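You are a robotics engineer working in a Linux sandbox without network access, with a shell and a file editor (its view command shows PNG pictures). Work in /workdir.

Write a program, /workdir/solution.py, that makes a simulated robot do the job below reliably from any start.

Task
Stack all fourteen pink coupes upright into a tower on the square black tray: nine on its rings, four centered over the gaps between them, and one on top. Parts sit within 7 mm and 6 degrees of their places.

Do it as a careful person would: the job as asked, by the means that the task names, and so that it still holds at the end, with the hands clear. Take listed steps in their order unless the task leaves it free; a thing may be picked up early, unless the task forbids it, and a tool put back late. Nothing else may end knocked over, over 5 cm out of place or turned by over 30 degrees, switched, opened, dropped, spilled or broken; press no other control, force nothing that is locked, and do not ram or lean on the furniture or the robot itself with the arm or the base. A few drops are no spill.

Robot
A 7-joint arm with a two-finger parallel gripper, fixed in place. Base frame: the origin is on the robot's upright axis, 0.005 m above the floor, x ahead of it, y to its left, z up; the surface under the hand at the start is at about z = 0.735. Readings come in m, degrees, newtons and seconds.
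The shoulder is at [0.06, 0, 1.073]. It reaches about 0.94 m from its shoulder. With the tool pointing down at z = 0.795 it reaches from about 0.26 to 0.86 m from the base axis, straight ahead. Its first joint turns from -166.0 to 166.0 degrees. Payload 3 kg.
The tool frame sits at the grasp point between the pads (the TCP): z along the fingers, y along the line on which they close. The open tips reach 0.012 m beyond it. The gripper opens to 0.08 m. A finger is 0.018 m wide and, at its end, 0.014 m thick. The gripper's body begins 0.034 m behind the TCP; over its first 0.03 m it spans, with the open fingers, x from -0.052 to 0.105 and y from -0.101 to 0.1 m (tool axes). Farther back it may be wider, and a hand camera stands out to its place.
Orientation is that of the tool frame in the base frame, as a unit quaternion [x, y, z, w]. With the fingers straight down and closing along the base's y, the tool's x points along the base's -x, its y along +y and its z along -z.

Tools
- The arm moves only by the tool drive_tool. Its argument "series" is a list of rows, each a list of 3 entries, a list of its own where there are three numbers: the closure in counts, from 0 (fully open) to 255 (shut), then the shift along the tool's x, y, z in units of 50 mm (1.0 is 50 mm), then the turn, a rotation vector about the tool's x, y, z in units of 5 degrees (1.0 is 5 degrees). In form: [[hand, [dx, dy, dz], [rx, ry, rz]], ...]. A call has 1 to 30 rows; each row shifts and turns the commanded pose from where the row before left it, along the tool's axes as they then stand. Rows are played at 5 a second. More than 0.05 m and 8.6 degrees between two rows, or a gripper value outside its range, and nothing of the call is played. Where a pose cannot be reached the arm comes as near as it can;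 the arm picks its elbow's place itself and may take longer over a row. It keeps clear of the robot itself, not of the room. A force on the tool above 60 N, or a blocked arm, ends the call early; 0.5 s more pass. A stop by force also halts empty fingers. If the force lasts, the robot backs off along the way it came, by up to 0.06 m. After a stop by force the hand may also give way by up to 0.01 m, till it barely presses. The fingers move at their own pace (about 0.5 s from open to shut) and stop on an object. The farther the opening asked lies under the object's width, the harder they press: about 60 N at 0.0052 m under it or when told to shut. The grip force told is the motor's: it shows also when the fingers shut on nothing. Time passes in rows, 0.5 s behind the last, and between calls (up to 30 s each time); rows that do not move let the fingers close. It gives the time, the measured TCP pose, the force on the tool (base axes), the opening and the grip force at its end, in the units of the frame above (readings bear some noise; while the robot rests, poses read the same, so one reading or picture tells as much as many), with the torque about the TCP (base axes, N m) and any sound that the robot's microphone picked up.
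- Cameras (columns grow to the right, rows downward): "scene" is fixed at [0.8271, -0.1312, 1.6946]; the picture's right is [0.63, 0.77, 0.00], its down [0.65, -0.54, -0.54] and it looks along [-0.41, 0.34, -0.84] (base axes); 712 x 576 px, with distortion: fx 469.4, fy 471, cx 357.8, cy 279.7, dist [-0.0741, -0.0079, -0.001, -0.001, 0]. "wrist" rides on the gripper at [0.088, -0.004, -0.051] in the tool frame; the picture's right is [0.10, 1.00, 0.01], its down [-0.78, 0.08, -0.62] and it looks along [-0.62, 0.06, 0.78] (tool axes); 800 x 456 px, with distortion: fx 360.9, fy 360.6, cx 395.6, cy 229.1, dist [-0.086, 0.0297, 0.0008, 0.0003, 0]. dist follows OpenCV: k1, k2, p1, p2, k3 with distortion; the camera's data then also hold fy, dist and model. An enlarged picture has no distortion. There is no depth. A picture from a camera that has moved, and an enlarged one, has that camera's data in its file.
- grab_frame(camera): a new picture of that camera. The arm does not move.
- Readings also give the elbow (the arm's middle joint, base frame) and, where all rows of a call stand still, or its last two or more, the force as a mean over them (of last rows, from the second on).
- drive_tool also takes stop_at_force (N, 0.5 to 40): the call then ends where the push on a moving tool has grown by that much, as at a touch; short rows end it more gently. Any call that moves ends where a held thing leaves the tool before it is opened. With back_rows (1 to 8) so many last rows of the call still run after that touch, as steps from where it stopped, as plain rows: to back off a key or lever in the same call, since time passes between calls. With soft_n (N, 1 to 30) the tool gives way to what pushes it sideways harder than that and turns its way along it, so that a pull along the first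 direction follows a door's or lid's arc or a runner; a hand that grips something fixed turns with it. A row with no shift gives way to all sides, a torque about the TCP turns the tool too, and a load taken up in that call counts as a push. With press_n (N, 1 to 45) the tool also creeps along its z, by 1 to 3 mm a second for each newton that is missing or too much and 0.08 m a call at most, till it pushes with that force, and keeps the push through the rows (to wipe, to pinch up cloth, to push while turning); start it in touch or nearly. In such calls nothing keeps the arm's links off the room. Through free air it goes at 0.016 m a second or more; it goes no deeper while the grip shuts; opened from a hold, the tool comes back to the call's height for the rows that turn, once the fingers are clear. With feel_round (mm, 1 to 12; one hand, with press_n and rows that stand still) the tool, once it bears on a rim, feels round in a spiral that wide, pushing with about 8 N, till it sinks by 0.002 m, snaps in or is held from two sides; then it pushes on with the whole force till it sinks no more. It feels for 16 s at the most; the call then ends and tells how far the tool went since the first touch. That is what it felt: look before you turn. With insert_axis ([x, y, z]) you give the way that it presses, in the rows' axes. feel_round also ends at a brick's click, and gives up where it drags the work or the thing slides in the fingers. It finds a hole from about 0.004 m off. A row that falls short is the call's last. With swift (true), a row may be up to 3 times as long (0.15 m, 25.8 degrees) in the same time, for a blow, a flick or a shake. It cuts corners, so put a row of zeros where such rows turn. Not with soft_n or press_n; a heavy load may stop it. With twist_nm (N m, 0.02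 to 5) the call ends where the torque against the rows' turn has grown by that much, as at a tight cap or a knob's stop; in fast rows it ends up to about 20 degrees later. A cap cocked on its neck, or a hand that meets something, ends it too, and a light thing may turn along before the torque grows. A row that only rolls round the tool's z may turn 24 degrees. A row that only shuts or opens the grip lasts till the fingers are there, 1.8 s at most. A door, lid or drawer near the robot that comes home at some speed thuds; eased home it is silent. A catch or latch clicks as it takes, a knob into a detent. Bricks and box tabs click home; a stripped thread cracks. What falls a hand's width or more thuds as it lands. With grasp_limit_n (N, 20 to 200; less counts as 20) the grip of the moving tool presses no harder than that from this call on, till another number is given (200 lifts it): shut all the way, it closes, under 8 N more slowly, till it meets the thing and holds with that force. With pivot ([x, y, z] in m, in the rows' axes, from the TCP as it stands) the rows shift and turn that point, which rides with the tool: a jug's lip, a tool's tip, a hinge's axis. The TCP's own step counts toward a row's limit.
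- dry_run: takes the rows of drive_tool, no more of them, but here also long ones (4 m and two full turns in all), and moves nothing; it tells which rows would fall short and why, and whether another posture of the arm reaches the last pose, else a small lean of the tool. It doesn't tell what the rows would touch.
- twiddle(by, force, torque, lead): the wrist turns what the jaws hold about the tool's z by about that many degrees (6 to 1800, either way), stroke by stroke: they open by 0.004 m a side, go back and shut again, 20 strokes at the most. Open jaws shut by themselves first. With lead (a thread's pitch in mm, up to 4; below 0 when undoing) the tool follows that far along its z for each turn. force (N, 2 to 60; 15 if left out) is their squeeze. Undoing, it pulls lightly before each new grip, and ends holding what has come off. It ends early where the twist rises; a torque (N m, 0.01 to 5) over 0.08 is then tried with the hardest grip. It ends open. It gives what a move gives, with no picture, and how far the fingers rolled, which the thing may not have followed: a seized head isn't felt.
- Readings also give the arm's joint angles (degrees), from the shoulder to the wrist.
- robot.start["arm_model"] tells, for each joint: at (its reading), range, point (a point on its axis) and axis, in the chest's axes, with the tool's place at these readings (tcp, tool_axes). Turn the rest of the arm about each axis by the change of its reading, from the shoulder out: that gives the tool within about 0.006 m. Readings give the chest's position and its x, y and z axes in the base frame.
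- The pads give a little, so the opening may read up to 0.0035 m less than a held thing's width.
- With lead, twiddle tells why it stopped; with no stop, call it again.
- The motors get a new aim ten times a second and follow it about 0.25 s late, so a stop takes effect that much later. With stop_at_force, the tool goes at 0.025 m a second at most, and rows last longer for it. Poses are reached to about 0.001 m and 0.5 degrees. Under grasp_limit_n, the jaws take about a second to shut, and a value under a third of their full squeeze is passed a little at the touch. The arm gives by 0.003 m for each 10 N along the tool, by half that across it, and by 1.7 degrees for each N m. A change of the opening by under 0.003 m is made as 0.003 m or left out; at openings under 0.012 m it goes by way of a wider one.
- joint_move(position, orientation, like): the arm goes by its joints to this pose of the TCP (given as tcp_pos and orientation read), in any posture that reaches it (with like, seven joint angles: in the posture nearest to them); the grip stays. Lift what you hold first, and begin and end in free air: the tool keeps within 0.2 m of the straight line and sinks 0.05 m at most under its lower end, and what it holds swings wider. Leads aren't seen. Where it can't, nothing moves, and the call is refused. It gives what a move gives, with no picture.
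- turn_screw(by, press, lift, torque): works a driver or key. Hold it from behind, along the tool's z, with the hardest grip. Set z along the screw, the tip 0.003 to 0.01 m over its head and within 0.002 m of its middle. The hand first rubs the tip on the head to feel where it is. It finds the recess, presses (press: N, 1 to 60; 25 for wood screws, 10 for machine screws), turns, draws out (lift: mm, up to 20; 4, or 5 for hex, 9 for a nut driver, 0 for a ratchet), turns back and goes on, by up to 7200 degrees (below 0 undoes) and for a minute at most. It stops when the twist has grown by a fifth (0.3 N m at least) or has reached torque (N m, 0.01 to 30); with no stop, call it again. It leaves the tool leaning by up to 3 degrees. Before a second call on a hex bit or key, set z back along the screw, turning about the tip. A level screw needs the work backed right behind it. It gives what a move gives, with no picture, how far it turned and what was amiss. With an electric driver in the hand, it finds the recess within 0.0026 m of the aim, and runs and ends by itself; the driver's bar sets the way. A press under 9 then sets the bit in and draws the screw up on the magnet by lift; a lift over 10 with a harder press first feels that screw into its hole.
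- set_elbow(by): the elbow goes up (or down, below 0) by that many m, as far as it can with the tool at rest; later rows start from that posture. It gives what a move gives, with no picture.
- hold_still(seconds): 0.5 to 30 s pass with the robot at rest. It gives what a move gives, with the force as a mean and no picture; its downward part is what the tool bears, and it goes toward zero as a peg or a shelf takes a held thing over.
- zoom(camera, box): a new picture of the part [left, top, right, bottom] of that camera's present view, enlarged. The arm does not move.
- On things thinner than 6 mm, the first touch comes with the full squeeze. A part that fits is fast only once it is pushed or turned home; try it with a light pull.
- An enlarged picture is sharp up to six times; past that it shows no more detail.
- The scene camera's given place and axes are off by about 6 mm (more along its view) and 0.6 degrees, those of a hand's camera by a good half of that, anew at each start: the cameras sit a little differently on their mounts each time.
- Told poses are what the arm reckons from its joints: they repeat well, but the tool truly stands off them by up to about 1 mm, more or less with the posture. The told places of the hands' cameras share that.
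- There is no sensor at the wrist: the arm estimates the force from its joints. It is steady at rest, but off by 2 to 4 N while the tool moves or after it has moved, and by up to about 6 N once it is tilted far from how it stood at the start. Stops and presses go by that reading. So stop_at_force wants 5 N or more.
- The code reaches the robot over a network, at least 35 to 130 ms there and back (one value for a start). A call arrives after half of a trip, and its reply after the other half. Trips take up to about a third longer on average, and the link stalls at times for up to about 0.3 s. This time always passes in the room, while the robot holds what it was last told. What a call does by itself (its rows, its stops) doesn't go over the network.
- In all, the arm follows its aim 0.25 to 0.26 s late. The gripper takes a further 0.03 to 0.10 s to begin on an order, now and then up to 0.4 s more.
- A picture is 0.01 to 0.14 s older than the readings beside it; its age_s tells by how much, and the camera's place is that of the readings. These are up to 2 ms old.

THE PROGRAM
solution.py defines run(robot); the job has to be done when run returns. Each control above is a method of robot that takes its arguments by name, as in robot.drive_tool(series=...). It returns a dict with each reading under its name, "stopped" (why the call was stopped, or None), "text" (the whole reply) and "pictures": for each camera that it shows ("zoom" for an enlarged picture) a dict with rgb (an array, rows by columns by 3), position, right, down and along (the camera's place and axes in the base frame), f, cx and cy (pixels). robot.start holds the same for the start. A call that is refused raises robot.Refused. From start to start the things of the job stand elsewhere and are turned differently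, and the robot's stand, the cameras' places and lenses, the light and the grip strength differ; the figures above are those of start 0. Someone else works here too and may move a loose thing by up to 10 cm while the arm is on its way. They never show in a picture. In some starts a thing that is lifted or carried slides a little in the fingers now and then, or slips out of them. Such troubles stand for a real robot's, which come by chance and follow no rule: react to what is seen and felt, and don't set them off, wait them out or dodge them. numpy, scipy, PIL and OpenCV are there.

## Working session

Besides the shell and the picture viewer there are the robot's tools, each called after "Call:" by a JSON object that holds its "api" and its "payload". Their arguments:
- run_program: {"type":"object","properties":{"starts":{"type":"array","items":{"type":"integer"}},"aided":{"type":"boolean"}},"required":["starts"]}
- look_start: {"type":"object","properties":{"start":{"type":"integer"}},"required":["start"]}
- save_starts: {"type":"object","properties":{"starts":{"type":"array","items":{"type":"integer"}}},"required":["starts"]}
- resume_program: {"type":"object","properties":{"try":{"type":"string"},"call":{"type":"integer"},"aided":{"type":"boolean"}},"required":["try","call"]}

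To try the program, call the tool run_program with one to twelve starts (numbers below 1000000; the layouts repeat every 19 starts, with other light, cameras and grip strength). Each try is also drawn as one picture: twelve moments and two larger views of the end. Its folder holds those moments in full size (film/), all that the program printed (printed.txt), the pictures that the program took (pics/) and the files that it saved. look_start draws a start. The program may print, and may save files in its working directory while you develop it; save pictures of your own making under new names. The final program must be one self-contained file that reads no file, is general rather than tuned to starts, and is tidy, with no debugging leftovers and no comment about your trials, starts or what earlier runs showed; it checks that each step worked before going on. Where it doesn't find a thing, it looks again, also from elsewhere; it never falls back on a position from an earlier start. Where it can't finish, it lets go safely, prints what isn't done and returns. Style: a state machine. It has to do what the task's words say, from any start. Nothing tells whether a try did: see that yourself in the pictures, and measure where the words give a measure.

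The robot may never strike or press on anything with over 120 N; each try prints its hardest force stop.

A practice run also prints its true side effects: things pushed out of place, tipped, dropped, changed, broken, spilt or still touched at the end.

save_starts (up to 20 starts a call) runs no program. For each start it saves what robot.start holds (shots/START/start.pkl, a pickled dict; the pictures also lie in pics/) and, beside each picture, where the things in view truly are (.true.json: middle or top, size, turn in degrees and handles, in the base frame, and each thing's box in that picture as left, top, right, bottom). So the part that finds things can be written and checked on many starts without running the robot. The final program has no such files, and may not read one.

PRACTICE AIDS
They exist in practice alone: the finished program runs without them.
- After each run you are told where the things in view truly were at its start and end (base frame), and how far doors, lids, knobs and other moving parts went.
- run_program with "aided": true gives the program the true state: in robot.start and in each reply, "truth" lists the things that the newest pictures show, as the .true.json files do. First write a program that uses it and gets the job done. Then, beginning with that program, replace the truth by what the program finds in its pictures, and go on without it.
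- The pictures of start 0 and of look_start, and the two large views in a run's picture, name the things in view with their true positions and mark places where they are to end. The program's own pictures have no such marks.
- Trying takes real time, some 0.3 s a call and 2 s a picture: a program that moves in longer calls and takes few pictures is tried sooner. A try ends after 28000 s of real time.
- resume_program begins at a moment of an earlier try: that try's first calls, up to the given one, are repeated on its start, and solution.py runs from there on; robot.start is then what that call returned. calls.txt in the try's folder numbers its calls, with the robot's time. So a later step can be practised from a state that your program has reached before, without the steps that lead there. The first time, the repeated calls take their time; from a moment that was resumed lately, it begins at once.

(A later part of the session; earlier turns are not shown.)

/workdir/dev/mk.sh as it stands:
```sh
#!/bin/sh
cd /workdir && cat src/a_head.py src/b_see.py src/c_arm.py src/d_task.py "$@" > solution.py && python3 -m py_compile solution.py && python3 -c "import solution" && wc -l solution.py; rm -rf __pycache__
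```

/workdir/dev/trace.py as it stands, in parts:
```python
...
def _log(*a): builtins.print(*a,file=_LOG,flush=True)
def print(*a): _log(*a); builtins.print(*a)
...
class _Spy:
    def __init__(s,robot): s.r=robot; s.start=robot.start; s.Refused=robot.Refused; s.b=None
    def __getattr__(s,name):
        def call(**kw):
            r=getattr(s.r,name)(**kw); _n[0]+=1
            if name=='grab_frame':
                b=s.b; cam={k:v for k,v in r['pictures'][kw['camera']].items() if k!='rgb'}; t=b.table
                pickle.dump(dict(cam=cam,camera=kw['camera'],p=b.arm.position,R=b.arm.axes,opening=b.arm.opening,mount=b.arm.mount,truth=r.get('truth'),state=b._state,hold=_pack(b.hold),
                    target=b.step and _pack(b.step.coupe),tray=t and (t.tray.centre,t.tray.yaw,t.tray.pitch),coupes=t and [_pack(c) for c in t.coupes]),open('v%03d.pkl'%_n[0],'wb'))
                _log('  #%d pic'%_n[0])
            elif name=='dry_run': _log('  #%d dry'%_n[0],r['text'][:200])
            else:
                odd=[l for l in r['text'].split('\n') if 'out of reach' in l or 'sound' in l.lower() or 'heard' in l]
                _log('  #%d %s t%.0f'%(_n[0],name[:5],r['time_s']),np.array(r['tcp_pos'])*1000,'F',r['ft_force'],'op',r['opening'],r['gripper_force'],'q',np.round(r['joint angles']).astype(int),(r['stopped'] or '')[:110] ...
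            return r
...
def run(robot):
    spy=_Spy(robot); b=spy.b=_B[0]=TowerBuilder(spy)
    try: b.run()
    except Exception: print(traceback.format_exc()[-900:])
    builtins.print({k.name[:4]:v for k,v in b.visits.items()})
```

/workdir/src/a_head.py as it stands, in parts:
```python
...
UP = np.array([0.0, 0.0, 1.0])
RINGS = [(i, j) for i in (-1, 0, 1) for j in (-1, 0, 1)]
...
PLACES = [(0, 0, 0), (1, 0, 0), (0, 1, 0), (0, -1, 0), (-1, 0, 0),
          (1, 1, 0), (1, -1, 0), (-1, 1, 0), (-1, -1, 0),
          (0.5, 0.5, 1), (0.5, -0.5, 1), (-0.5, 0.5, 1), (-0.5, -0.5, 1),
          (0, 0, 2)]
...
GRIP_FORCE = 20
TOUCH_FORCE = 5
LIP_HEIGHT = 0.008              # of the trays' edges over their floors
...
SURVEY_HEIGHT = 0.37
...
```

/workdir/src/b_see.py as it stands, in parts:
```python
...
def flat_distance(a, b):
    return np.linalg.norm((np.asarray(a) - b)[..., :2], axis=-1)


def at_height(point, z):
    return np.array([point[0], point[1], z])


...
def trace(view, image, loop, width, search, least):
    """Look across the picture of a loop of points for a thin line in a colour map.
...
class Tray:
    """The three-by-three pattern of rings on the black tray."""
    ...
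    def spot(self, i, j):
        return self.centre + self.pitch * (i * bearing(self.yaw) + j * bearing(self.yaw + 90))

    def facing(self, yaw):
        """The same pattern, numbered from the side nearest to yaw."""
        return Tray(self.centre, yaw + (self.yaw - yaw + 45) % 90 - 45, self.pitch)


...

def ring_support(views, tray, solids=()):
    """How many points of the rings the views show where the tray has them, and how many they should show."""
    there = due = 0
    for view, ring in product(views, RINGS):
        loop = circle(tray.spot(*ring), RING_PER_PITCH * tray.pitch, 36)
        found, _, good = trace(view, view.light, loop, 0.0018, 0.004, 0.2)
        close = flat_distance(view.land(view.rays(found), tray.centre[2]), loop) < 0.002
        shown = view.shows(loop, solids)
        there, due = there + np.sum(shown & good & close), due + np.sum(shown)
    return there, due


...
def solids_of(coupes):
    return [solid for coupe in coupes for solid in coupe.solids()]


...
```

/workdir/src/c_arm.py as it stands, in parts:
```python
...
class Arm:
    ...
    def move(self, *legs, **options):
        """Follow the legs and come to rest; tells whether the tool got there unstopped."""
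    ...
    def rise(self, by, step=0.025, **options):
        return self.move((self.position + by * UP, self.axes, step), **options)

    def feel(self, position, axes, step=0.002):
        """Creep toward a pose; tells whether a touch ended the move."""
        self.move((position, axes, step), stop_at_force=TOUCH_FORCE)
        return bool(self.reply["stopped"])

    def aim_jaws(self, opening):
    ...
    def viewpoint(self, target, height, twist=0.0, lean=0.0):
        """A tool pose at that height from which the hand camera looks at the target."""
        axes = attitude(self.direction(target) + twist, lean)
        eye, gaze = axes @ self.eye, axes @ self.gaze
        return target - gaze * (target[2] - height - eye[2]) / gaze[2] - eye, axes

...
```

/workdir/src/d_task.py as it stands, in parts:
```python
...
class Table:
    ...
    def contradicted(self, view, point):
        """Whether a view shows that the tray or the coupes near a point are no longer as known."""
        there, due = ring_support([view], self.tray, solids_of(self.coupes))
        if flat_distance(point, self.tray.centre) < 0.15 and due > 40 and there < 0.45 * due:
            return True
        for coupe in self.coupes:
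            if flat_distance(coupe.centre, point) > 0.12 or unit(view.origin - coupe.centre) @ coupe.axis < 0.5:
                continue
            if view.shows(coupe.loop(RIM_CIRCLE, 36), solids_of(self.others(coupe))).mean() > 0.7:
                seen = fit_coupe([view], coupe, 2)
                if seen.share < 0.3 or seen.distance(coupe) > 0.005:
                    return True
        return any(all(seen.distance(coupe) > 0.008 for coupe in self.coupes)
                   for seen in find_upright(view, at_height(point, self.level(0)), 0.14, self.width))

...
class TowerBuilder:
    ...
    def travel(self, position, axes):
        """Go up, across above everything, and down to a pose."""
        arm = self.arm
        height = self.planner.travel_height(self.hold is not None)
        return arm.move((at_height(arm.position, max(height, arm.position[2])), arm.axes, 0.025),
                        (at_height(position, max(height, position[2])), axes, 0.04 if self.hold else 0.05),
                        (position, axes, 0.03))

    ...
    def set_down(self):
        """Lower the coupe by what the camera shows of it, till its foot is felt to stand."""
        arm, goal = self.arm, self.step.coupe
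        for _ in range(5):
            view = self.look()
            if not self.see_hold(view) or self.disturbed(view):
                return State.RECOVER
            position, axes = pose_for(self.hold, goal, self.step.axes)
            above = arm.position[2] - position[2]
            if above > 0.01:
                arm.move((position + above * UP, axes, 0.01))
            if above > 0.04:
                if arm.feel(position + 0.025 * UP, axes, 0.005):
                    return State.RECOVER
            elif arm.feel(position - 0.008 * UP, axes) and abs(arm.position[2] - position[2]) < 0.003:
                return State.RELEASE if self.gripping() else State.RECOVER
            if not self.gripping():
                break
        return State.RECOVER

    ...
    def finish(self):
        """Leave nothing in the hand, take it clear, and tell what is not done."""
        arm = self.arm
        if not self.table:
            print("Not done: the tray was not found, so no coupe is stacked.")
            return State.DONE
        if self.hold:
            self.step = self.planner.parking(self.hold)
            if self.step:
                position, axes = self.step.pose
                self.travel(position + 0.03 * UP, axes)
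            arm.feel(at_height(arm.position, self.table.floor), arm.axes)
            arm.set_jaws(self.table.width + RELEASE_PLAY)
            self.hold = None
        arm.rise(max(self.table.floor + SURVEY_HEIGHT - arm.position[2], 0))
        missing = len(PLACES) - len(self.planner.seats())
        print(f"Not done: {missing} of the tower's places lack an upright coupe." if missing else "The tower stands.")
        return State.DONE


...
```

View /workdir/dev/m.png

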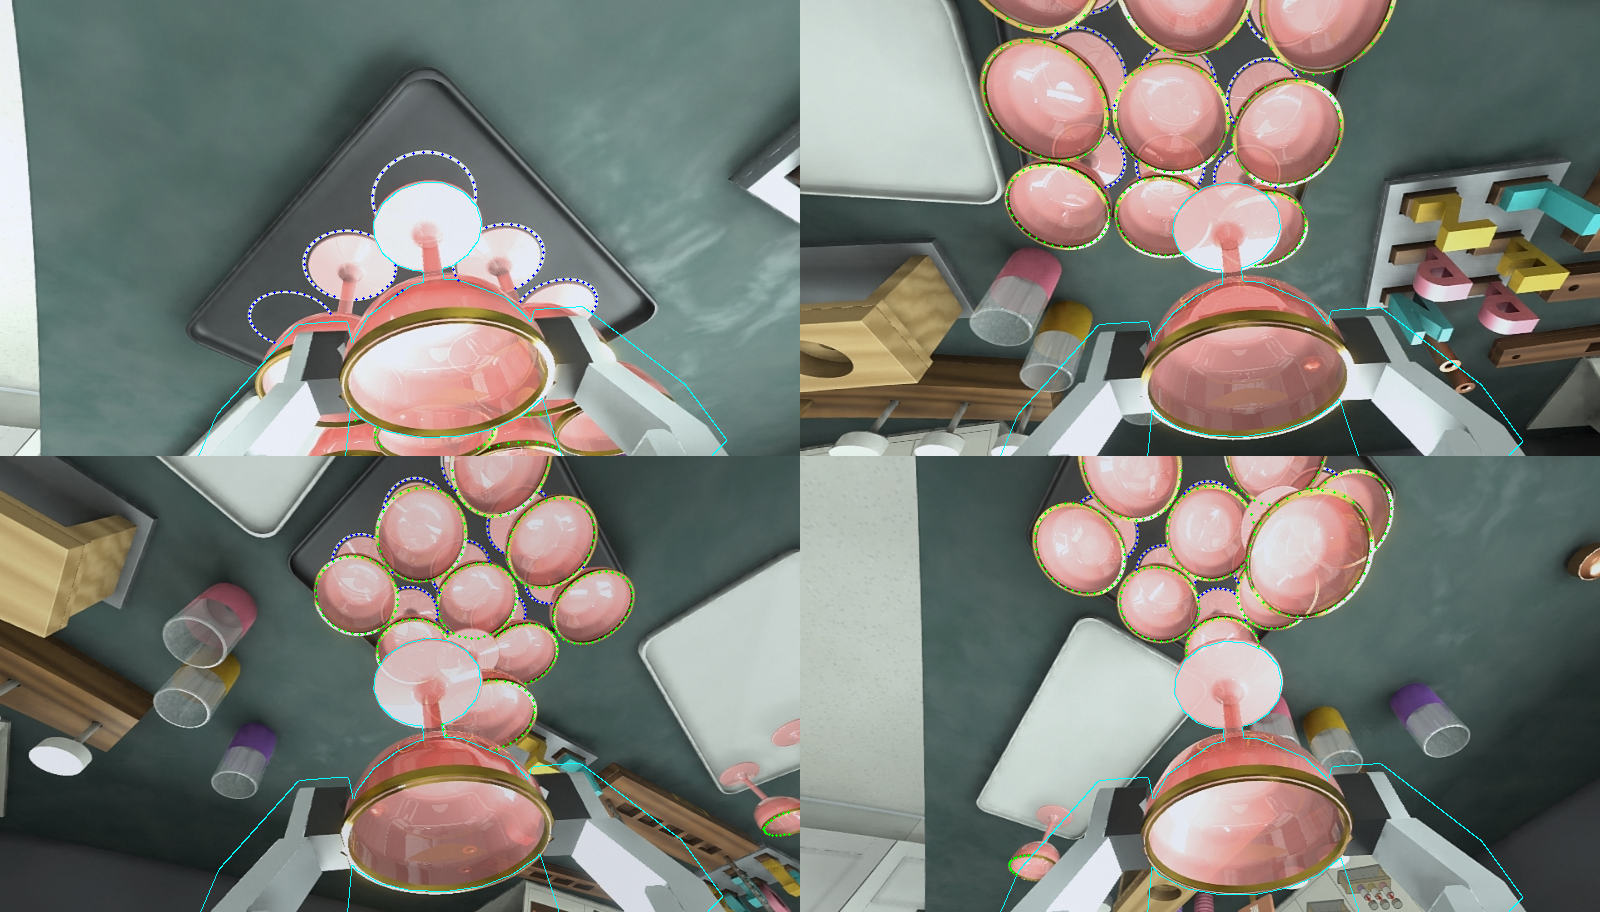

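```bash
cd /workdir/src && python3 - <<'EOF'
def sub(f,*pairs):
    s=open(f).read()
    for a,b in zip(pairs[::2],pairs[1::2]):
        assert s.count(a)==1,(f,a,s.count(a))
        s=s.replace(a,b)
    open(f,'w').write(s)
open('/workdir/dev/ed.py','w').write('''def sub(f,*pairs):
    f='/workdir/'+f; s=open(f).read()
    for a,b in zip(pairs[::2],pairs[1::2]):
        assert s.count(a)==1,(f,a,s.count(a))
        s=s.replace(a,b)
    open(f,'w').write(s)
def span(f,a,b,new):
    f='/workdir/'+f; s=open(f).read(); assert s.count(a)==1,(a,s.count(a))
    i=s.index(a); j=s.index(b,i+1) if b else len(s)
    open(f,'w').write(s[:i]+new+s[j:])
''')
sub('b_see.py','''def ring_support(views, tray, solids=()):
    """How many points of the rings the views show where the tray has them, and how many they should show."""
    there = due = 0
    for view, ring in product(views, RINGS):
''','''def ring_support(views, tray, coupes=()):
    """How many points of the bare rings the views show where the tray has them, and how many they should."""
    bare = [ring for ring in RINGS if all(flat_distance(c.foot, tray.spot(*ring)) > 0.02 for c in coupes)]
    solids = solids_of(coupes)
    there = due = 0
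    for view, ring in product(views, bare):
''')
sub('c_arm.py','''    def feel(self, position, axes, step=0.002):
        """Creep toward a pose; tells whether a touch ended the move."""
        self.move((position, axes, step), stop_at_force=TOUCH_FORCE)
        return bool(self.reply["stopped"])
''','''    def feel(self, position, axes, step=0.002, expected=None):
        """Creep toward a pose; tells whether something stopped the tool.

        The force estimate is noisy, so a touch counts only at the expected height or when it repeats."""
        for _ in range(5):
            self.move((position, axes, step), stop_at_force=TOUCH_FORCE)
            if "as was asked" not in (self.reply["stopped"] or ""):
                break
            if expected is not None and self.position[2] < expected + 0.002:
                break
            if abs(self.position[2] - last) < 0.0015:
                break
            last, step = self.position[2], min(step, 0.002)
        return bool(self.reply["stopped"])
'''.replace("        for _ in range(5):","        last = np.inf\n        for _ in range(5):").replace('''            if expected is not None and self.position[2] < expected + 0.002:
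                break
            if abs(self.position[2] - last) < 0.0015:
''','''            if self.position[2] < expected + 0.002 or self.position[2] > last - 0.0015:
''').replace("expected=None","expected=-np.inf"))
sub('a_head.py','TOUCH_FORCE = 5','TOUCH_FORCE = 6')
sub('d_task.py','ring_support([view], self.tray, solids_of(self.coupes))','ring_support([view], self.tray, self.coupes)',
'''            elif arm.feel(position - 0.008 * UP, axes) and abs(arm.position[2] - position[2]) < 0.003:
''','''            elif (arm.feel(position - 0.008 * UP, axes, expected=position[2])
                  and abs(arm.position[2] - position[2]) < 0.003):
''',
'''        arm.rise(max(self.table.floor + SURVEY_HEIGHT - arm.position[2], 0))
''','''        self.travel(*arm.viewpoint(self.table.tray.centre, self.table.floor + SURVEY_HEIGHT, lean=5))
''')
sub('../dev/trace.py','''            if name=='grab_frame':
''','''            for t in r.get('truth') or []:
                c=np.array(t['centre']); held=s.b.hold is not None and np.linalg.norm(c-(r.get('tcp_pos') or s.b.arm.position))<.055
                if not held and not any(t['name']==o['name'] and np.abs(c-o['centre']).max()<.0025 and abs(t.get('tilt',0)-o.get('tilt',0))<3 for o in s.seen):
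                    s.seen.append(t); _log('  TRUE',t['name'],t['centre'],t.get('tilt'))
            if name=='grab_frame':
''',"s.b=None\n","s.b=None; s.seen=list(robot.start.get('truth') or [])\n",
'''    builtins.print({k.name[:4]:v for k,v in b.visits.items()})
''','''    print(' '.join('%s%d'%(k.name[:3],v) for k,v in b.visits.items()))
    if robot.start.get('truth'):
        T=robot.grab_frame(camera='scene')['truth']+robot.grab_frame(camera='wrist')['truth']
        tr=[t for t in T if t['name']=='square drip tray'][0]; cs=[t for t in T if t['name']=='tasting coupe']
        tray=Tray(np.array(tr['centre']),tr['yaw'],tr['size'][0]*.2773).facing(b.table.tray.yaw); H=tr['size'][0]/3.8*1.296; z0=min(c['centre'][2] for c in cs if c['tilt']<3)
        E=[min((round(1000*float(np.linalg.norm(at_height(tray.spot(i,j),z0+k*H)-c['centre'])),1),c['tilt']) for c in cs) for i,j,k in PLACES]
        _log('ERRS',E); print('WORST',max(e[0] for e in E),max(e[1] for e in E))
''')
EOF
/workdir/dev/mk.sh dev/trace.py
```

```text
1206 solution.py
```

Call:
{"api": "run_program", "payload": {"starts": [13,31,8,10,41,42], "aided": true}}

```text
start 13: the program ran to its end; ended at 744 s after 476 calls; force stops 0; side effects: none; picture: runs/010_start13/film.png
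truly, at the start (base frame, m): square drip tray middle [0.414, 0.295, 0.754], turned -55.0 degrees; tasting coupe middle [0.156, 0.672, 0.793], turned 89.0 degrees; tasting coupe middle [0.101, 0.604, 0.793], turned 14.0 degrees; tasting coupe middle [0.211, 0.616, 0.793], turned 73.0 degrees; tasting coupe middle [0.168, 0.515, 0.793], turned -160.0 degrees; tasting coupe middle [0.252, 0.532, 0.793], turned -11.0 degrees; tasting coupe middle [0.227, 0.457, 0.793], turned -141.0 degrees; tasting coupe middle [0.319, 0.476, 0.793], turned -77.0 degrees; tasting coupe middle [0.577, 0.141, 0.793], turned -97.0 degrees; tasting coupe middle [0.55, 0.058, 0.793], turned -54.0 degrees; tasting coupe middle [0.63, 0.057, 0.793], turned 163.0 degrees; tasting coupe middle [0.605, -0.03, 0.793], turned 174.0 degrees; tasting coupe middle [0.685, 0.002, 0.793], turned 39.0 degrees; tasting coupe middle [0.675, -0.095, 0.793], turned 94.0 degrees; tasting coupe middle [0.767, -0.036, 0.793], turned 169.0 degrees; pink tube middle [0.626, 0.316, 0.785], turned 8.0 degrees
truly, at the end (base frame, m): square drip tray middle [0.414, 0.295, 0.754], turned -55.0 degrees; tasting coupe middle [0.422, 0.34, 0.872], turned 88.0 degrees; tasting coupe middle [0.399, 0.204, 0.792], turned -36.0 degrees; tasting coupe middle [0.324, 0.309, 0.792], turned 53.0 degrees; tasting coupe middle [0.361, 0.258, 0.792], turned -160.0 degrees; tasting coupe middle [0.377, 0.348, 0.792], turned 34.0 degrees; tasting coupe middle [0.452, 0.243, 0.792], turned -71.0 degrees; tasting coupe middle [0.414, 0.294, 0.792], turned -62.0 degrees; tasting coupe middle [0.467, 0.332, 0.792], turned -97.0 degrees; tasting coupe middle [0.369, 0.303, 0.872], turned -19.0 degrees; tasting coupe middle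 [0.43, 0.386, 0.792], turned -115.0 degrees; tasting coupe middle [0.678, 0.035, 0.781], turned 68.0 degrees; tasting coupe middle [0.505, 0.279, 0.792], turned -11.0 degrees; tasting coupe middle [0.167, 0.516, 0.793], turned 109.0 degrees; tasting coupe middle [0.101, 0.604, 0.793], turned 175.0 degrees
Not done: 4 of the tower's places lack an upright coupe.
FIN1 CAL1 SUR6 CHO18 APP17 GRA16 CAR17 SET16 REL15 REC2 FIN1
WORST 91.8 0

start 31: the program ran to its end; ended at 548 s after 344 calls; force stops 0; side effects: none; picture: runs/010_start31/film.png
truly, at the start (base frame, m): square drip tray middle [0.464, 0.45, 0.751], turned -53.0 degrees; tasting coupe middle [0.213, 0.846, 0.789], turned -119.0 degrees; tasting coupe middle [0.179, 0.763, 0.789], turned 49.0 degrees; tasting coupe middle [0.256, 0.778, 0.789], turned -97.0 degrees; tasting coupe middle [0.239, 0.698, 0.789], turned 130.0 degrees; tasting coupe middle [0.328, 0.724, 0.789], turned 104.0 degrees; tasting coupe middle [0.308, 0.64, 0.789], turned 80.0 degrees; tasting coupe middle [0.393, 0.667, 0.789], turned 91.0 degrees; tasting coupe middle [0.642, 0.314, 0.789], turned 108.0 degrees; tasting coupe middle [0.605, 0.252, 0.789], turned -103.0 degrees; tasting coupe middle [0.694, 0.235, 0.789], turned 161.0 degrees; tasting coupe middle [0.644, 0.16, 0.789], turned 22.0 degrees; tasting coupe middle [0.735, 0.155, 0.789], turned -148.0 degrees; tasting coupe middle [0.674, 0.084, 0.789], turned 79.0 degrees; tasting coupe middle [0.76, 0.081, 0.789], turned -35.0 degrees; gold z letter middle [0.545, 0.624, 0.782], turned -47.0 degrees
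truly, at the end (base frame, m): square drip tray middle [0.464, 0.45, 0.751], turned -53.0 degrees; tasting coupe middle [0.463, 0.448, 0.945], turned -134.0 degrees; tasting coupe middle [0.42, 0.456, 0.867], turned 30.0 degrees; tasting coupe middle [0.47, 0.495, 0.867], turned -114.0 degrees; tasting coupe middle [0.376, 0.462, 0.788], turned 55.0 degrees; tasting coupe middle [0.477, 0.538, 0.788], turned 153.0 degrees; tasting coupe middle [0.427, 0.5, 0.788], turned 115.0 degrees; tasting coupe middle [0.503, 0.4, 0.788], turned 106.0 degrees; tasting coupe middle [0.466, 0.45, 0.788], turned 108.0 degrees; tasting coupe middle [0.515, 0.488, 0.788], turned -103.0 degrees; tasting coupe middle [0.415, 0.412, 0.788], turned 160.0 degrees; tasting coupe middle [0.555, 0.437, 0.788], turned -44.0 degrees; tasting coupe middle [0.452, 0.36, 0.788], turned -122.0 degrees; tasting coupe middle [0.509, 0.443, 0.867], turned 114.0 degrees; tasting coupe middle [0.459, 0.404, 0.867], turned -6.0 degrees
The tower stands.
FIN1 CAL1 SUR5 CHO15 APP14 GRA14 CAR15 SET15 REL14 REC1 FIN1
WORST 2.4 0

start 8: the program ran to its end; ended at 503 s after 299 calls; force stops 0; side effects: none; picture: runs/010_start8/film.png
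truly, at the start (base frame, m): square drip tray middle [0.494, 0.509, 0.748], turned -38.0 degrees; tasting coupe middle [0.164, 0.782, 0.782], turned 51.0 degrees; tasting coupe middle [0.148, 0.685, 0.782], turned -110.0 degrees; tasting coupe middle [0.246, 0.742, 0.782], turned -124.0 degrees; tasting coupe middle [0.247, 0.621, 0.782], turned 113.0 degrees; tasting coupe middle [0.31, 0.657, 0.782], turned -2.0 degrees; tasting coupe middle [0.311, 0.571, 0.782], turned -114.0 degrees; tasting coupe middle [0.39, 0.627, 0.782], turned 39.0 degrees; tasting coupe middle [0.621, 0.396, 0.782], turned 130.0 degrees; tasting coupe middle [0.617, 0.305, 0.782], turned -49.0 degrees; tasting coupe middle [0.686, 0.329, 0.782], turned -42.0 degrees; tasting coupe middle [0.679, 0.247, 0.782], turned -67.0 degrees; tasting coupe middle [0.764, 0.263, 0.782], turned -32.0 degrees; tasting coupe middle [0.728, 0.199, 0.782], turned 89.0 degrees; tasting coupe middle [0.829, 0.208, 0.782], turned -144.0 degrees; serving tray middle [0.251, 0.674, 0.748], turned -38.0 degrees
truly, at the end (base frame, m): square drip tray middle [0.494, 0.509, 0.748], turned -38.0 degrees; tasting coupe middle [0.499, 0.468, 0.852], turned 11.0 degrees; tasting coupe middle [0.534, 0.514, 0.852], turned -160.0 degrees; tasting coupe middle [0.453, 0.503, 0.852], turned -124.0 degrees; tasting coupe middle [0.575, 0.518, 0.781], turned 158.0 degrees; tasting coupe middle [0.54, 0.474, 0.781], turned -52.0 degrees; tasting coupe middle [0.45, 0.545, 0.781], turned -139.0 degrees; tasting coupe middle [0.494, 0.508, 0.781], turned 38.0 degrees; tasting coupe middle [0.53, 0.554, 0.781], turned 129.0 degrees; tasting coupe middle [0.458, 0.464, 0.781], turned -50.0 degrees; tasting coupe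 middle [0.486, 0.589, 0.781], turned 3.0 degrees; tasting coupe middle [0.413, 0.499, 0.781], turned -147.0 degrees; tasting coupe middle [0.503, 0.427, 0.781], turned 13.0 degrees; tasting coupe middle [0.489, 0.55, 0.852], turned 89.0 degrees; tasting coupe middle [0.494, 0.51, 0.923], turned -145.0 degrees
The tower stands.
FIN1 CAL1 SUR4 CHO15 APP14 GRA14 CAR14 SET14 REL14 FIN1
WORST 2.2 0

start 10: the program ran to its end; ended at 887 s after 542 calls; force stops 0; side effects: none; picture: runs/010_start10/film.png
truly, at the start (base frame, m): square drip tray middle [0.473, 0.509, 0.74], turned -61.0 degrees; tasting coupe middle [0.114, 0.854, 0.776], turned 164.0 degrees; tasting coupe middle [0.078, 0.749, 0.776], turned -35.0 degrees; tasting coupe middle [0.153, 0.781, 0.776], turned 8.0 degrees; tasting coupe middle [0.146, 0.675, 0.776], turned 147.0 degrees; tasting coupe middle [0.214, 0.734, 0.776], turned -158.0 degrees; tasting coupe middle [0.218, 0.649, 0.776], turned 78.0 degrees; tasting coupe middle [0.301, 0.661, 0.776], turned -114.0 degrees; tasting coupe middle [0.617, 0.387, 0.776], turned 120.0 degrees; tasting coupe middle [0.596, 0.301, 0.776], turned 146.0 degrees; tasting coupe middle [0.666, 0.326, 0.776], turned -27.0 degrees; tasting coupe middle [0.646, 0.242, 0.776], turned 129.0 degrees; tasting coupe middle [0.735, 0.264, 0.776], turned -70.0 degrees; tasting coupe middle [0.684, 0.179, 0.776], turned -91.0 degrees; tasting coupe middle [0.793, 0.192, 0.776], turned -54.0 degrees; serving tray middle [0.688, 0.265, 0.741], turned -54.0 degrees
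truly, at the end (base frame, m): square drip tray middle [0.473, 0.509, 0.74], turned -61.0 degrees; tasting coupe middle [-0.086, 0.98, 0.76], turned -129.0 degrees; tasting coupe middle [0.146, 0.675, 0.776], turned -102.0 degrees; tasting coupe middle [0.434, 0.521, 0.845], turned -12.0 degrees; tasting coupe middle [0.394, 0.531, 0.774], turned 82.0 degrees; tasting coupe middle [0.45, 0.431, 0.774], turned -102.0 degrees; tasting coupe middle [0.422, 0.481, 0.774], turned 82.0 degrees; tasting coupe middle [0.524, 0.536, 0.774], turned -114.0 degrees; tasting coupe middle [0.473, 0.509, 0.774], turned 97.0 degrees; tasting coupe middle [0.445, 0.559, 0.774], turned 151.0 degrees; tasting coupe middle [0.501, 0.458, 0.774], turned 8.0 degrees; tasting coupe middle [0.496, 0.587, 0.774], turned 139.0 degrees; tasting coupe middle [0.551, 0.486, 0.774], turned -45.0 degrees; tasting coupe middle [0.484, 0.547, 0.845], turned -88.0 degrees; tasting coupe middle [0.685, 0.179, 0.776], turned 25.0 degrees
Not done: 4 of the tower's places lack an upright coupe.
FIN1 CAL1 SUR8 CHO23 APP22 GRA20 CAR20 SET19 REL19 REC1 FIN1
WORST 81.2 0

start 41: the program ran to its end; ended at 586 s after 367 calls; force stops 0; side effects: none; picture: runs/010_start41/film.png
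truly, at the start (base frame, m): square drip tray middle [0.33, 0.365, 0.742], turned -50.0 degrees; tasting coupe middle [0.046, 0.748, 0.78], turned 107.0 degrees; tasting coupe middle [-0.02, 0.669, 0.78], turned -99.0 degrees; tasting coupe middle [0.101, 0.679, 0.78], turned -7.0 degrees; tasting coupe middle [0.045, 0.609, 0.78], turned 109.0 degrees; tasting coupe middle [0.147, 0.6, 0.78], turned -23.0 degrees; tasting coupe middle [0.116, 0.504, 0.78], turned 163.0 degrees; tasting coupe middle [0.199, 0.545, 0.78], turned 67.0 degrees; tasting coupe middle [0.518, 0.245, 0.78], turned 173.0 degrees; tasting coupe middle [0.461, 0.173, 0.78], turned -79.0 degrees; tasting coupe middle [0.572, 0.158, 0.78], turned -14.0 degrees; tasting coupe middle [0.514, 0.093, 0.78], turned 115.0 degrees; tasting coupe middle [0.603, 0.08, 0.78], turned -77.0 degrees; tasting coupe middle [0.575, 0.013, 0.78], turned -128.0 degrees; tasting coupe middle [0.677, 0.029, 0.78], turned -138.0 degrees; serving tray middle [0.555, 0.111, 0.742], turned -55.0 degrees
truly, at the end (base frame, m): square drip tray middle [0.33, 0.365, 0.742], turned -50.0 degrees; tasting coupe middle [0.327, 0.32, 0.858], turned 137.0 degrees; tasting coupe middle [0.286, 0.37, 0.858], turned -120.0 degrees; tasting coupe middle [0.335, 0.412, 0.858], turned -11.0 degrees; tasting coupe middle [0.323, 0.275, 0.779], turned 124.0 degrees; tasting coupe middle [0.282, 0.325, 0.779], turned -23.0 degrees; tasting coupe middle [0.372, 0.317, 0.779], turned -177.0 degrees; tasting coupe middle [0.288, 0.415, 0.779], turned 72.0 degrees; tasting coupe middle [0.331, 0.366, 0.779], turned 173.0 degrees; tasting coupe middle [0.379, 0.407, 0.779], turned -99.0 degrees; tasting coupe middle [0.339,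 0.456, 0.779], turned -74.0 degrees; tasting coupe middle [0.422, 0.358, 0.779], turned 55.0 degrees; tasting coupe middle [0.239, 0.372, 0.779], turned 43.0 degrees; tasting coupe middle [0.376, 0.362, 0.858], turned -93.0 degrees; tasting coupe middle [0.331, 0.366, 0.937], turned -138.0 degrees
The tower stands.
FIN1 CAL1 SUR7 CHO16 APP15 GRA14 CAR16 SET16 REL14 REC2 FIN1
WORST 2.2 0

start 42: the program ran to its end; ended at 555 s after 324 calls; force stops 0; side effects: none; picture: runs/010_start42/film.png
truly, at the start (base frame, m): square drip tray middle [0.362, 0.423, 0.737], turned -65.0 degrees; tasting coupe middle [0.075, 0.798, 0.772], turned 48.0 degrees; tasting coupe middle [0.051, 0.731, 0.772], turned 23.0 degrees; tasting coupe middle [0.129, 0.724, 0.772], turned -102.0 degrees; tasting coupe middle [0.099, 0.639, 0.772], turned 160.0 degrees; tasting coupe middle [0.191, 0.673, 0.772], turned 71.0 degrees; tasting coupe middle [0.176, 0.57, 0.772], turned 78.0 degrees; tasting coupe middle [0.246, 0.574, 0.772], turned 166.0 degrees; tasting coupe middle [0.502, 0.284, 0.772], turned 89.0 degrees; tasting coupe middle [0.474, 0.21, 0.772], turned -162.0 degrees; tasting coupe middle [0.549, 0.232, 0.772], turned 21.0 degrees; tasting coupe middle [0.533, 0.155, 0.772], turned -49.0 degrees; tasting coupe middle [0.616, 0.139, 0.772], turned -8.0 degrees; tasting coupe middle [0.594, 0.069, 0.772], turned 13.0 degrees; tasting coupe middle [0.696, 0.065, 0.772], turned -133.0 degrees; serving tray middle [0.576, 0.166, 0.738], turned -51.0 degrees
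truly, at the end (base frame, m): square drip tray middle [0.362, 0.423, 0.737], turned -65.0 degrees; tasting coupe middle [0.363, 0.424, 0.911], turned 48.0 degrees; tasting coupe middle [0.326, 0.436, 0.841], turned 12.0 degrees; tasting coupe middle [0.376, 0.46, 0.841], turned -105.0 degrees; tasting coupe middle [0.288, 0.449, 0.77], turned 84.0 degrees; tasting coupe middle [0.44, 0.396, 0.77], turned -25.0 degrees; tasting coupe middle [0.337, 0.474, 0.77], turned 113.0 degrees; tasting coupe middle [0.363, 0.423, 0.77], turned 165.0 degrees; tasting coupe middle [0.413, 0.448, 0.77], turned 71.0 degrees; tasting coupe middle [0.387, 0.371, 0.77], turned -157.0 degrees; tasting coupe middle [0.312, 0.398, 0.77], turned 21.0 degrees; tasting coupe middle [0.391, 0.498, 0.77], turned -124.0 degrees; tasting coupe middle [0.335, 0.347, 0.77], turned 7.0 degrees; tasting coupe middle [0.4, 0.409, 0.841], turned 36.0 degrees; tasting coupe middle [0.349, 0.384, 0.841], turned -118.0 degrees
The tower stands.
FIN1 CAL1 SUR5 CHO16 APP15 GRA14 CAR14 SET14 REL14 FIN1
WORST 2.5 0
```

```bash
cd /workdir/runs; cat > ../dev/ev.py <<'EOF'
import sys,glob,re
# prints the unusual transitions of a run with the lines that led there
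usual={('FIND_TRAY','CALIBRATE'),('CALIBRATE','SURVEY'),('SURVEY','CHOOSE'),('CHOOSE','APPROACH'),('APPROACH','GRASP'),('GRASP','CARRY'),('CARRY','SET_DOWN'),('SET_DOWN','RELEASE'),('RELEASE','CHOOSE'),('RECOVER','SURVEY'),('SURVEY','CARRY'),(None,'FIND_TRAY'),('GRASP','LIFT'),('LIFT','CARRY')}
n=int(sys.argv[1])
for a in sys.argv[2:]:
  for r in (sorted(glob.glob(f'/workdir/runs/{a}*')) if a.endswith('_') else sorted(glob.glob(f'/workdir/runs/*_start{a}'))[-1:]):
    print('==',r.split('/')[-1]); last=None; buf=[]; dest=''
    for l in open(r+'/log.txt'):
        l=l.rstrip()
        if re.fullmatch('[A-Z_]+',l):
            tier=(last,l)==('RELEASE','SURVEY') and re.search(r'\(-1, -1, 0\)|\(-0.5, -0.5, 1\)|\(0, 0, 2\)',dest)
            if (last,l) not in usual and not tier and not (l=='FINISH' and '(0, 0, 2)' in dest):
                print(last,'->',l)
                for b in buf[-n:] if n else []: print('   ',re.sub(r' q \[.*?\]|; the commanded.*','',re.sub(' +',' ',b))[:190])
            last=l; buf=[]
        else:
            if 'destination' in l:
                dest=l
                if "', None" in l: print('  park',l[22:])
            if 'STOCK' in l and 'STOCK 14' not in l or 'moved True' in l or 'Error' in l: print(' ',l[:40])
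            buf.append(l)
EOF
python3 ../dev/ev.py 4 010_
```

```text
== 010_start10
APPROACH -> SURVEY
     TRUE tasting coupe [0.27, 0.673, 0.776] 0
     #102 drive t182 [218.4 649.5 830.1] F [0.4, -1.6, 0.9] op 0.067 0.1
     #103 pic
     fit [227.9 674.9 823.2] t41 s0.03 d [10.2 25.5 12.9]
RELEASE -> SURVEY
     #164 drive t288 [550.7 485.9 825.7] F [0.7, -1.6, 0.2] op 0.0623 0.1
     #165 pic
     fit [548.8 484.1 812.1] t1 s0.62 d [-2.2 -2. 2.1]
     fit [549.8 489.6 832.2] t6 s0.21 d [-1.2 3.5 2.2]
  park ('[684.5 178.6 811.8] t0 s0.92', None, 'merit 11.0 twist 34 lean 0')
  park ('[144.9 674.2 811.8] t0 s0.89', None, 'merit 11.0 twist -33 lean 0')
  park ('[665.5 326.7 811.1] t0 s0.86', None, 'merit 11.0 twist 22 lean 24')
CARRY -> RECOVER
     destination cpu 1.0 ('[665.5 326.7 811.1] t0 s0.86', None, 'merit 11.0 twist 22 lean 24')
     TRUE tasting coupe [-0.084, 0.983, 0.76] 86
     #344 drive t601 [157.8 812.6 977.7] F [0.2, -0.2, -1.3] op 0.0187 0.0 stopped in row 9: the held thing left the tool
    STOCK 13 changed True cpu 0.8 [685.1 1
    STOCK 13 changed True cpu 1.4 [685.1 1
    STOCK 13 changed True cpu 2.1 [145.  6
    STOCK 13 changed True cpu 0.7 [460.6 4
    STOCK 13 changed False cpu 1.4 [460.6 
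    STOCK 13 changed True cpu 1.9 [460.6 4
  park ('[684.5 178.6 811.8] t0 s0.92', None, 'merit 11.0 twist 34 lean 0')
APPROACH -> SURVEY
     #480 drive t802 [460.4 472. 956.2] F [0.0, -0.7, 1.0] op 0.0673 0.1
     #481 pic
     fit [461.1 470.9 880.7] t0 s0.65 d [ 0.5 0.2 -0.4]
     CONTRADICTED
    STOCK 13 changed False cpu 0.7 [685.  
    STOCK 13 changed False cpu 1.3 [685.  
    STOCK 13 changed False cpu 2.0 [685.  
  park ('[144.9 674.2 811.8] t0 s0.89', None, 'merit 11.0 twist -33 lean 0')
CHOOSE -> FINISH
     next_pick cpu 0.3 None
== 010_start13
CARRY -> RECOVER
     destination cpu 0.1 ('[406. 249.6 912.1] t0 s0.00', (-0.5, -0.5, 1), 'merit 9.8 twist 44 lean 8')
     TRUE tasting coupe [0.667, -0.016, 0.781] 86
     TRUE tasting coupe [0.679, -0.098, 0.793] 0
     #246 drive t430 [603.4 -30.4 925.8] F [1.5, -0.7, 0.2] op 0.0524 0.0 stopped in row 5: the held thing left the tool
    STOCK 13 changed True cpu 0.7 [679.3 -
    STOCK 13 changed False cpu 1.3 [679.3 
    STOCK 13 changed False cpu 1.8 [679.3 
    STOCK 13 changed False cpu 0.7 [398.8 
    STOCK 13 changed True cpu 1.2 [398.8 2
    STOCK 13 changed False cpu 1.9 [398.8 
APPROACH -> SURVEY
     #349 drive t561 [405.6 248.9 985.4] F [0.4, 1.7, -0.7] op 0.0731 0.1
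     #350 pic
     fit [406.5 249.6 911.2] t0 s0.59 d [0.3 0.3 0.3]
     CONTRADICTED
    STOCK 13 changed True cpu 0.7 [398.8 2
    STOCK 13 changed False cpu 1.4 [398.8 
    STOCK 13 changed True cpu 1.9 [398.8 2
  park ('[683.8   1.8 832.9] t0 s1.02', None, 'merit 11.0 twist 40 lean 0')
SET_DOWN -> RECOVER
     HOLD True [ 3.3 1. -7.4] [1.2 0.6] 0.84
     #401 drive t627 [ 687. 3.2 1018. ] F [0.6, 1.0, -1.3] op 0.0611 17.4
     #402 drive t633 [687. 2.2 886.3] F [1.6, 1.6, -0.1] op 0.0611 17.4 stopped in row 29: the force on the tool changed by as much as was asked
     #403 drive t634 [687.6 2.2 886.4] F [1.4, 1.3, -1.9] op 0.0611 17.7 stopped in row 4: the force on the tool changed by as much as was asked
    STOCK 12 changed False cpu 0.7 [398.8 
    STOCK 12 changed False cpu 1.5 [398.8 
    STOCK 12 changed False cpu 1.9 [398.8 
  park ('[167.5 514.8 832.6] t0 s1.00', None, 'merit 11.0 twist -38 lean 1')
  park ('[101.2 603.4 832.7] t0 s1.00', None, 'merit 11.0 twist -46 lean 0')
CHOOSE -> FINISH
     next_pick cpu 0.7 None
== 010_start31
    STOCK 13 changed True cpu 0.7 [674.9  
    STOCK 13 changed True cpu 1.4 [674.9  
SET_DOWN -> RECOVER
     #259 drive t432 [419.9 457. 926.5] F [1.9, 1.6, -1.1] op 0.0598 18.5
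     #260 pic
     HOLD True [-0.2 -0.9 -4.9] [ 0.6 -0.5] 0.83
     CONTRADICTED
    STOCK 13 changed False cpu 0.7 [761.3 
== 010_start41
SET_DOWN -> RECOVER
     #65 drive t109 [380.8 409.8 814.7] F [3.2, -0.7, -1.5] op 0.0586 19.2 stopped in row 3: the force on the tool changed by as much as was asked
     #66 pic
     HOLD True [ 4.7 -0.5 -8.8] [ 0.4 -1.3] 0.72
     CONTRADICTED
    STOCK 13 changed False cpu 0.8 [573.5 
APPROACH -> SURVEY
     TRUE tasting coupe [0.028, 0.643, 0.78] 0
     #257 drive t429 [-19. 669.7 840.3] F [0.1, -0.7, 0.8] op 0.0733 0.0
     #258 pic
     fit [-19.8 669.7 819.8] t0 s0.00 d [0. 0. 0.]
SET_DOWN -> RECOVER
     #282 drive t466 [285.7 370.5 917.1] F [1.8, -2.4, 0.1] op 0.0602 18.9
     #283 pic
     HOLD True [ 1.9 -1. -6.5] [ 0.8 -0.3] 0.83
     CONTRADICTED
    STOCK 13 changed False cpu 0.8 [677.7 
== 010_start42
APPROACH -> SURVEY
     TRUE tasting coupe [0.571, 0.158, 0.772] 0
     #217 drive t391 [595.8 68.4 827.1] F [0.6, -1.1, 0.0] op 0.066 0.1
     #218 pic
     fit [595.2 68.4 807.1] t0 s0.00 d [0. 0. 0.]
== 010_start8
```

```bash
cd /workdir/runs; grep POSTS 010_*/log.txt | cut -c1-330; grep -h 'next_pick' 010_start13/log.txt | cut -c20-; grep -h STOCK 010_start13/log.txt | sed -n '3p;6,7p' | tr '|' '\n' | cut -c1-70 | paste - - - ; sed -n '/#56 /,/#66 /p' 010_start41/log.txt | cut -c1-130; grep -h CAL 010_start41/log.txt
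```

```text
010_start10/log.txt:  POSTS cpu 1.3 33 [(-10, 82), (-6, 78), (-4, 74), (-4, 76), (-4, 78), (-2, 74), (0, 70), (0, 72), (0, 74), (2, 68), (36, 84), (36, 86)]
010_start13/log.txt:  POSTS cpu 1.2 89 [(12, 84), (12, 86), (32, 64), (32, 66), (34, 66), (34, 68), (40, 4), (40, 6), (42, 2), (42, 4), (44, 0), (46, 0), (48, -2), (48, 0), (50, -4), (50, -2), (62, -18), (62, -16), (64, -20), (64, -18), (66, -22), (66, -20), (68, -24), (68, -22), (70, -26), (70, -24), (72, -28), (72, -26)]
010_start31/log.txt:  POSTS cpu 3.4 53 [(16, 102), (18, 98), (18, 100), (18, 102), (18, 104), (26, 26), (32, 20), (40, 78), (40, 80)]
010_start41/log.txt:  POSTS cpu 1.2 148 [(-20, 64), (-20, 66), (-18, 62), (-18, 64), (-16, 60), (-16, 62), (-14, 58), (-14, 60), (-12, 56), (-12, 58), (-10, 54), (-10, 56), (-8, 52), (-8, 54), (-6, 50), (-6, 52), (-4, 48), (-4, 50), (-2, 48), (0, 44), (2, 42), (2, 44), (10, 34), (24, 70), (24, 72)]
010_start42/log.txt:  POSTS cpu 1.2 229 [(-14, 68), (-12, 64), (-12, 66), (-12, 68), (-10, 62), (-10, 64), (-8, 62), (-6, 58), (-6, 60), (-4, 56), (-4, 58), (-2, 56), (0, 50), (0, 52), (0, 54), (2, 48), (2, 50), (4, 46), (4, 48), (4, 96), (4, 98), (6, 44), (6, 46), (6, 94), (6, 96), (6, 98), (8, 42), (8, 44), (10, 40), (10, 42),
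010_start8/log.txt:  POSTS cpu 1.1 101 [(18, 46), (20, 44), (20, 46), (22, 42), (22, 44), (24, 42), (26, 40), (28, 38), (28, 40), (30, 36), (30, 38), (32, 80), (32, 82), (34, 32), (36, 32), (38, 30), (38, 32), (40, 28), (40, 30), (42, 26), (42, 28), (44, 24), (44, 26), (46, 24), (48, 22)]
 ('[319.1 476.  832.9] t0 s0.80', None, 'merit 8.8 twist -36 lean 0')
 ('[578.3 140.5 829.8] t0 s0.91', None, 'merit 8.7 twist 25 lean 0')
 ('[251.3 531.2 833.3] t0 s0.82', None, 'merit 8.1 twist -30 lean 0')
 ('[226.7 457.1 832.4] t0 s0.79', None, 'merit 8.2 twist -55 lean 0')
 ('[167.  515.3 831.5] t0 s1.00', None, 'merit 7.7 twist -38 lean 0')
 ('[629.8  57.6 831.4] t0 s0.96', None, 'merit 7.4 twist -1 lean 0')
 ('[684.3   2.8 832.3] t0 s1.02', None, 'merit 7.0 twist 40 lean 0')
 ('[210.9 614.9 834.1] t0 s0.77', None, 'merit 6.9 twist -66 lean 0')
 ('[100.7 604.3 831.3] t0 s1.00', None, 'merit 6.6 twist -46 lean 0')
 ('[155.4 671.4 833.2] t0 s0.86', None, 'merit 6.4 twist -42 lean 0')
 ('[765.7 -36.3 833.5] t0 s0.98', None, 'merit 6.2 twist 43 lean 0')
 ('[551.   58.2 829.8] t0 s0.91', None, 'merit 5.3 twist -2 lean 0')
 ('[605. -30. 831.] t0 s0.96', None, 'merit 3.8 twist 53 lean 8')
 ('[679.3 -97.9 831.3] t0 s0.96', None, 'merit 3.0 twist 39 lean 8')
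 ('[406.2 249.3 910.9] t0 s0.73', None, 'merit 9.4 twist 44 lean 0')
 ('[406.2 249.3 910.9] t0 s0.73', None, 'merit 9.4 twist 44 lean 0')
 ('[459.3 286.9 911.5] t0 s0.77', None, 'merit 10.0 twist 49 lean 0')
 None
  STOCK 13 changed True cpu 0.7 [679.3 -97.9 831.3] t0 s0.96	[398.8 203.8 832.1] t0 s0.60	[322.6 309.7 833.1] t0 s0.59
[459.3 286.9 911.5] t0 s0.77	[451.4 243.2 832. ] t0 s0.71	[360.4 257.1 832.8] t0 s0.75
[422.1 340.2 911.6] t0 s0.85	[368.9 302.6 911.2] t0 s0.85	[377.  346.7 832.7] t0 s0.67
[413.4 294.  832.7] t0 s0.82	[429.3 384.3 832.6] t0 s0.62	[466.2 331.8 832. ] t0 s0.72
[505.2 279.2 831.2] t0 s0.51	  STOCK 13 changed False cpu 0.7 [398.8 203.8 832.1] t0 s0.60	[406.2 249.3 910.9] t0 s0.73
[422.1 340.2 911.6] t0 s0.85	[322.6 309.7 833.1] t0 s0.59	[459.3 286.9 911.5] t0 s0.77
[360.4 257.1 832.8] t0 s0.75	[368.9 302.6 911.2] t0 s0.85	[413.4 294.  832.7] t0 s0.82
[377.  346.7 832.7] t0 s0.67	[429.3 384.3 832.6] t0 s0.62	[466.2 331.8 832. ] t0 s0.72
[451.4 243.2 832. ] t0 s0.71	[505.2 279.2 831.2] t0 s0.51	  STOCK 13 changed True cpu 1.2 [398.8 203.8 832.1] t0 s0.60
[322.6 309.7 833.1] t0 s0.59	[406.2 249.3 910.9] t0 s0.73	[368.9 302.6 911.2] t0 s0.85
[459.3 286.9 911.5] t0 s0.77	[422.7 339.7 909. ] t0 s0.65	[360.4 257.1 832.8] t0 s0.75
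[451.3 242.7 834.6] t4 s0.51	[413.4 294.  832.7] t0 s0.82	[377.  346.7 832.7] t0 s0.67
[429.3 384.3 832.6] t0 s0.62	[466.2 331.8 832. ] t0 s0.72	[505.2 279.2 831.2] t0 s0.51
  #56 drive t93 [461.7 172.6 815.2] F [1.1, -1.4, 2.3] op 0.0723 0.1 q [ 21  13   2 149  -1  18 -31] 
  #57 drive t94 [461.7 172.6 815.2] F [1.2, -1.5, 2.3] op 0.0586 19.0 q [ 22  13   2 149  -1  18 -31] 
CARRY
  destination cpu 0.0 ('[379.8 407.1 819.2] t0 s0.00', (1, 0, 0), 'merit 11.0 twist 3 lean 0')
  #58 drive t98 [380.2 407.1 930.2] F [4.0, 0.9, -0.5] op 0.0586 19.3 q [ 34   7  17 133  -3  40  -1] 
SET_DOWN
  #59 pic
  HOLD True [ 2.7 -1.  -7.4] [ 0.8 -0.5] 0.95
  #60 drive t99 [380.9 409.9 930.4] F [1.3, -1.4, -1.0] op 0.0586 18.6 q [ 35   8  17 132  -4  42   0] 
  #61 drive t103 [380.4 410.7 837.2] F [1.5, -0.6, 0.0] op 0.0586 18.7 q [ 37  20  15 132 -11  30   5] 
  #62 pic
  HOLD True [ 3.  -0.9 -7.6] [ 0.8 -0.5] 0.80
  #63 drive t104 [380.4 410.7 837.4] F [1.4, -0.8, 0.0] op 0.0586 19.3 q [ 37  20  15 132 -11  30   5] 
  #64 drive t108 [380.8 409.8 814.7] F [2.9, -1.2, -1.7] op 0.0586 18.6 q [ 37  23  13 132 -13  27   6] stopped in row 14: the for
  #65 drive t109 [380.8 409.8 814.7] F [3.2, -0.7, -1.5] op 0.0586 19.2 q [ 37  23  14 132 -13  27   6] stopped in row 3: the forc
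  #66 pic
CALIBRATE
  CAL [ 0.4  1.5  2.   5.5 -0.1 -2.4] [331.  365.5 739.6] 40.39 64.19 [(100), (100), (100), (100)]
  CAL [ 1.2  0.   2.9  1.9 -1.9 -3.3] [330.9 365.6 739.6] 40.43 64.10 [(100), (100), (100), (100), (100), (100)]
  CAL [ 1.   0.4  2.2  1.9 -1.7 -2.8] [331.  365.6 740.4] 40.40 64.09 [(100), (100), (100), (100), (100), (100), (97)]
FIN1 CAL1 SUR7 CHO16 APP15 GRA14 CAR16 SET16 REL14 REC2 FIN1
```

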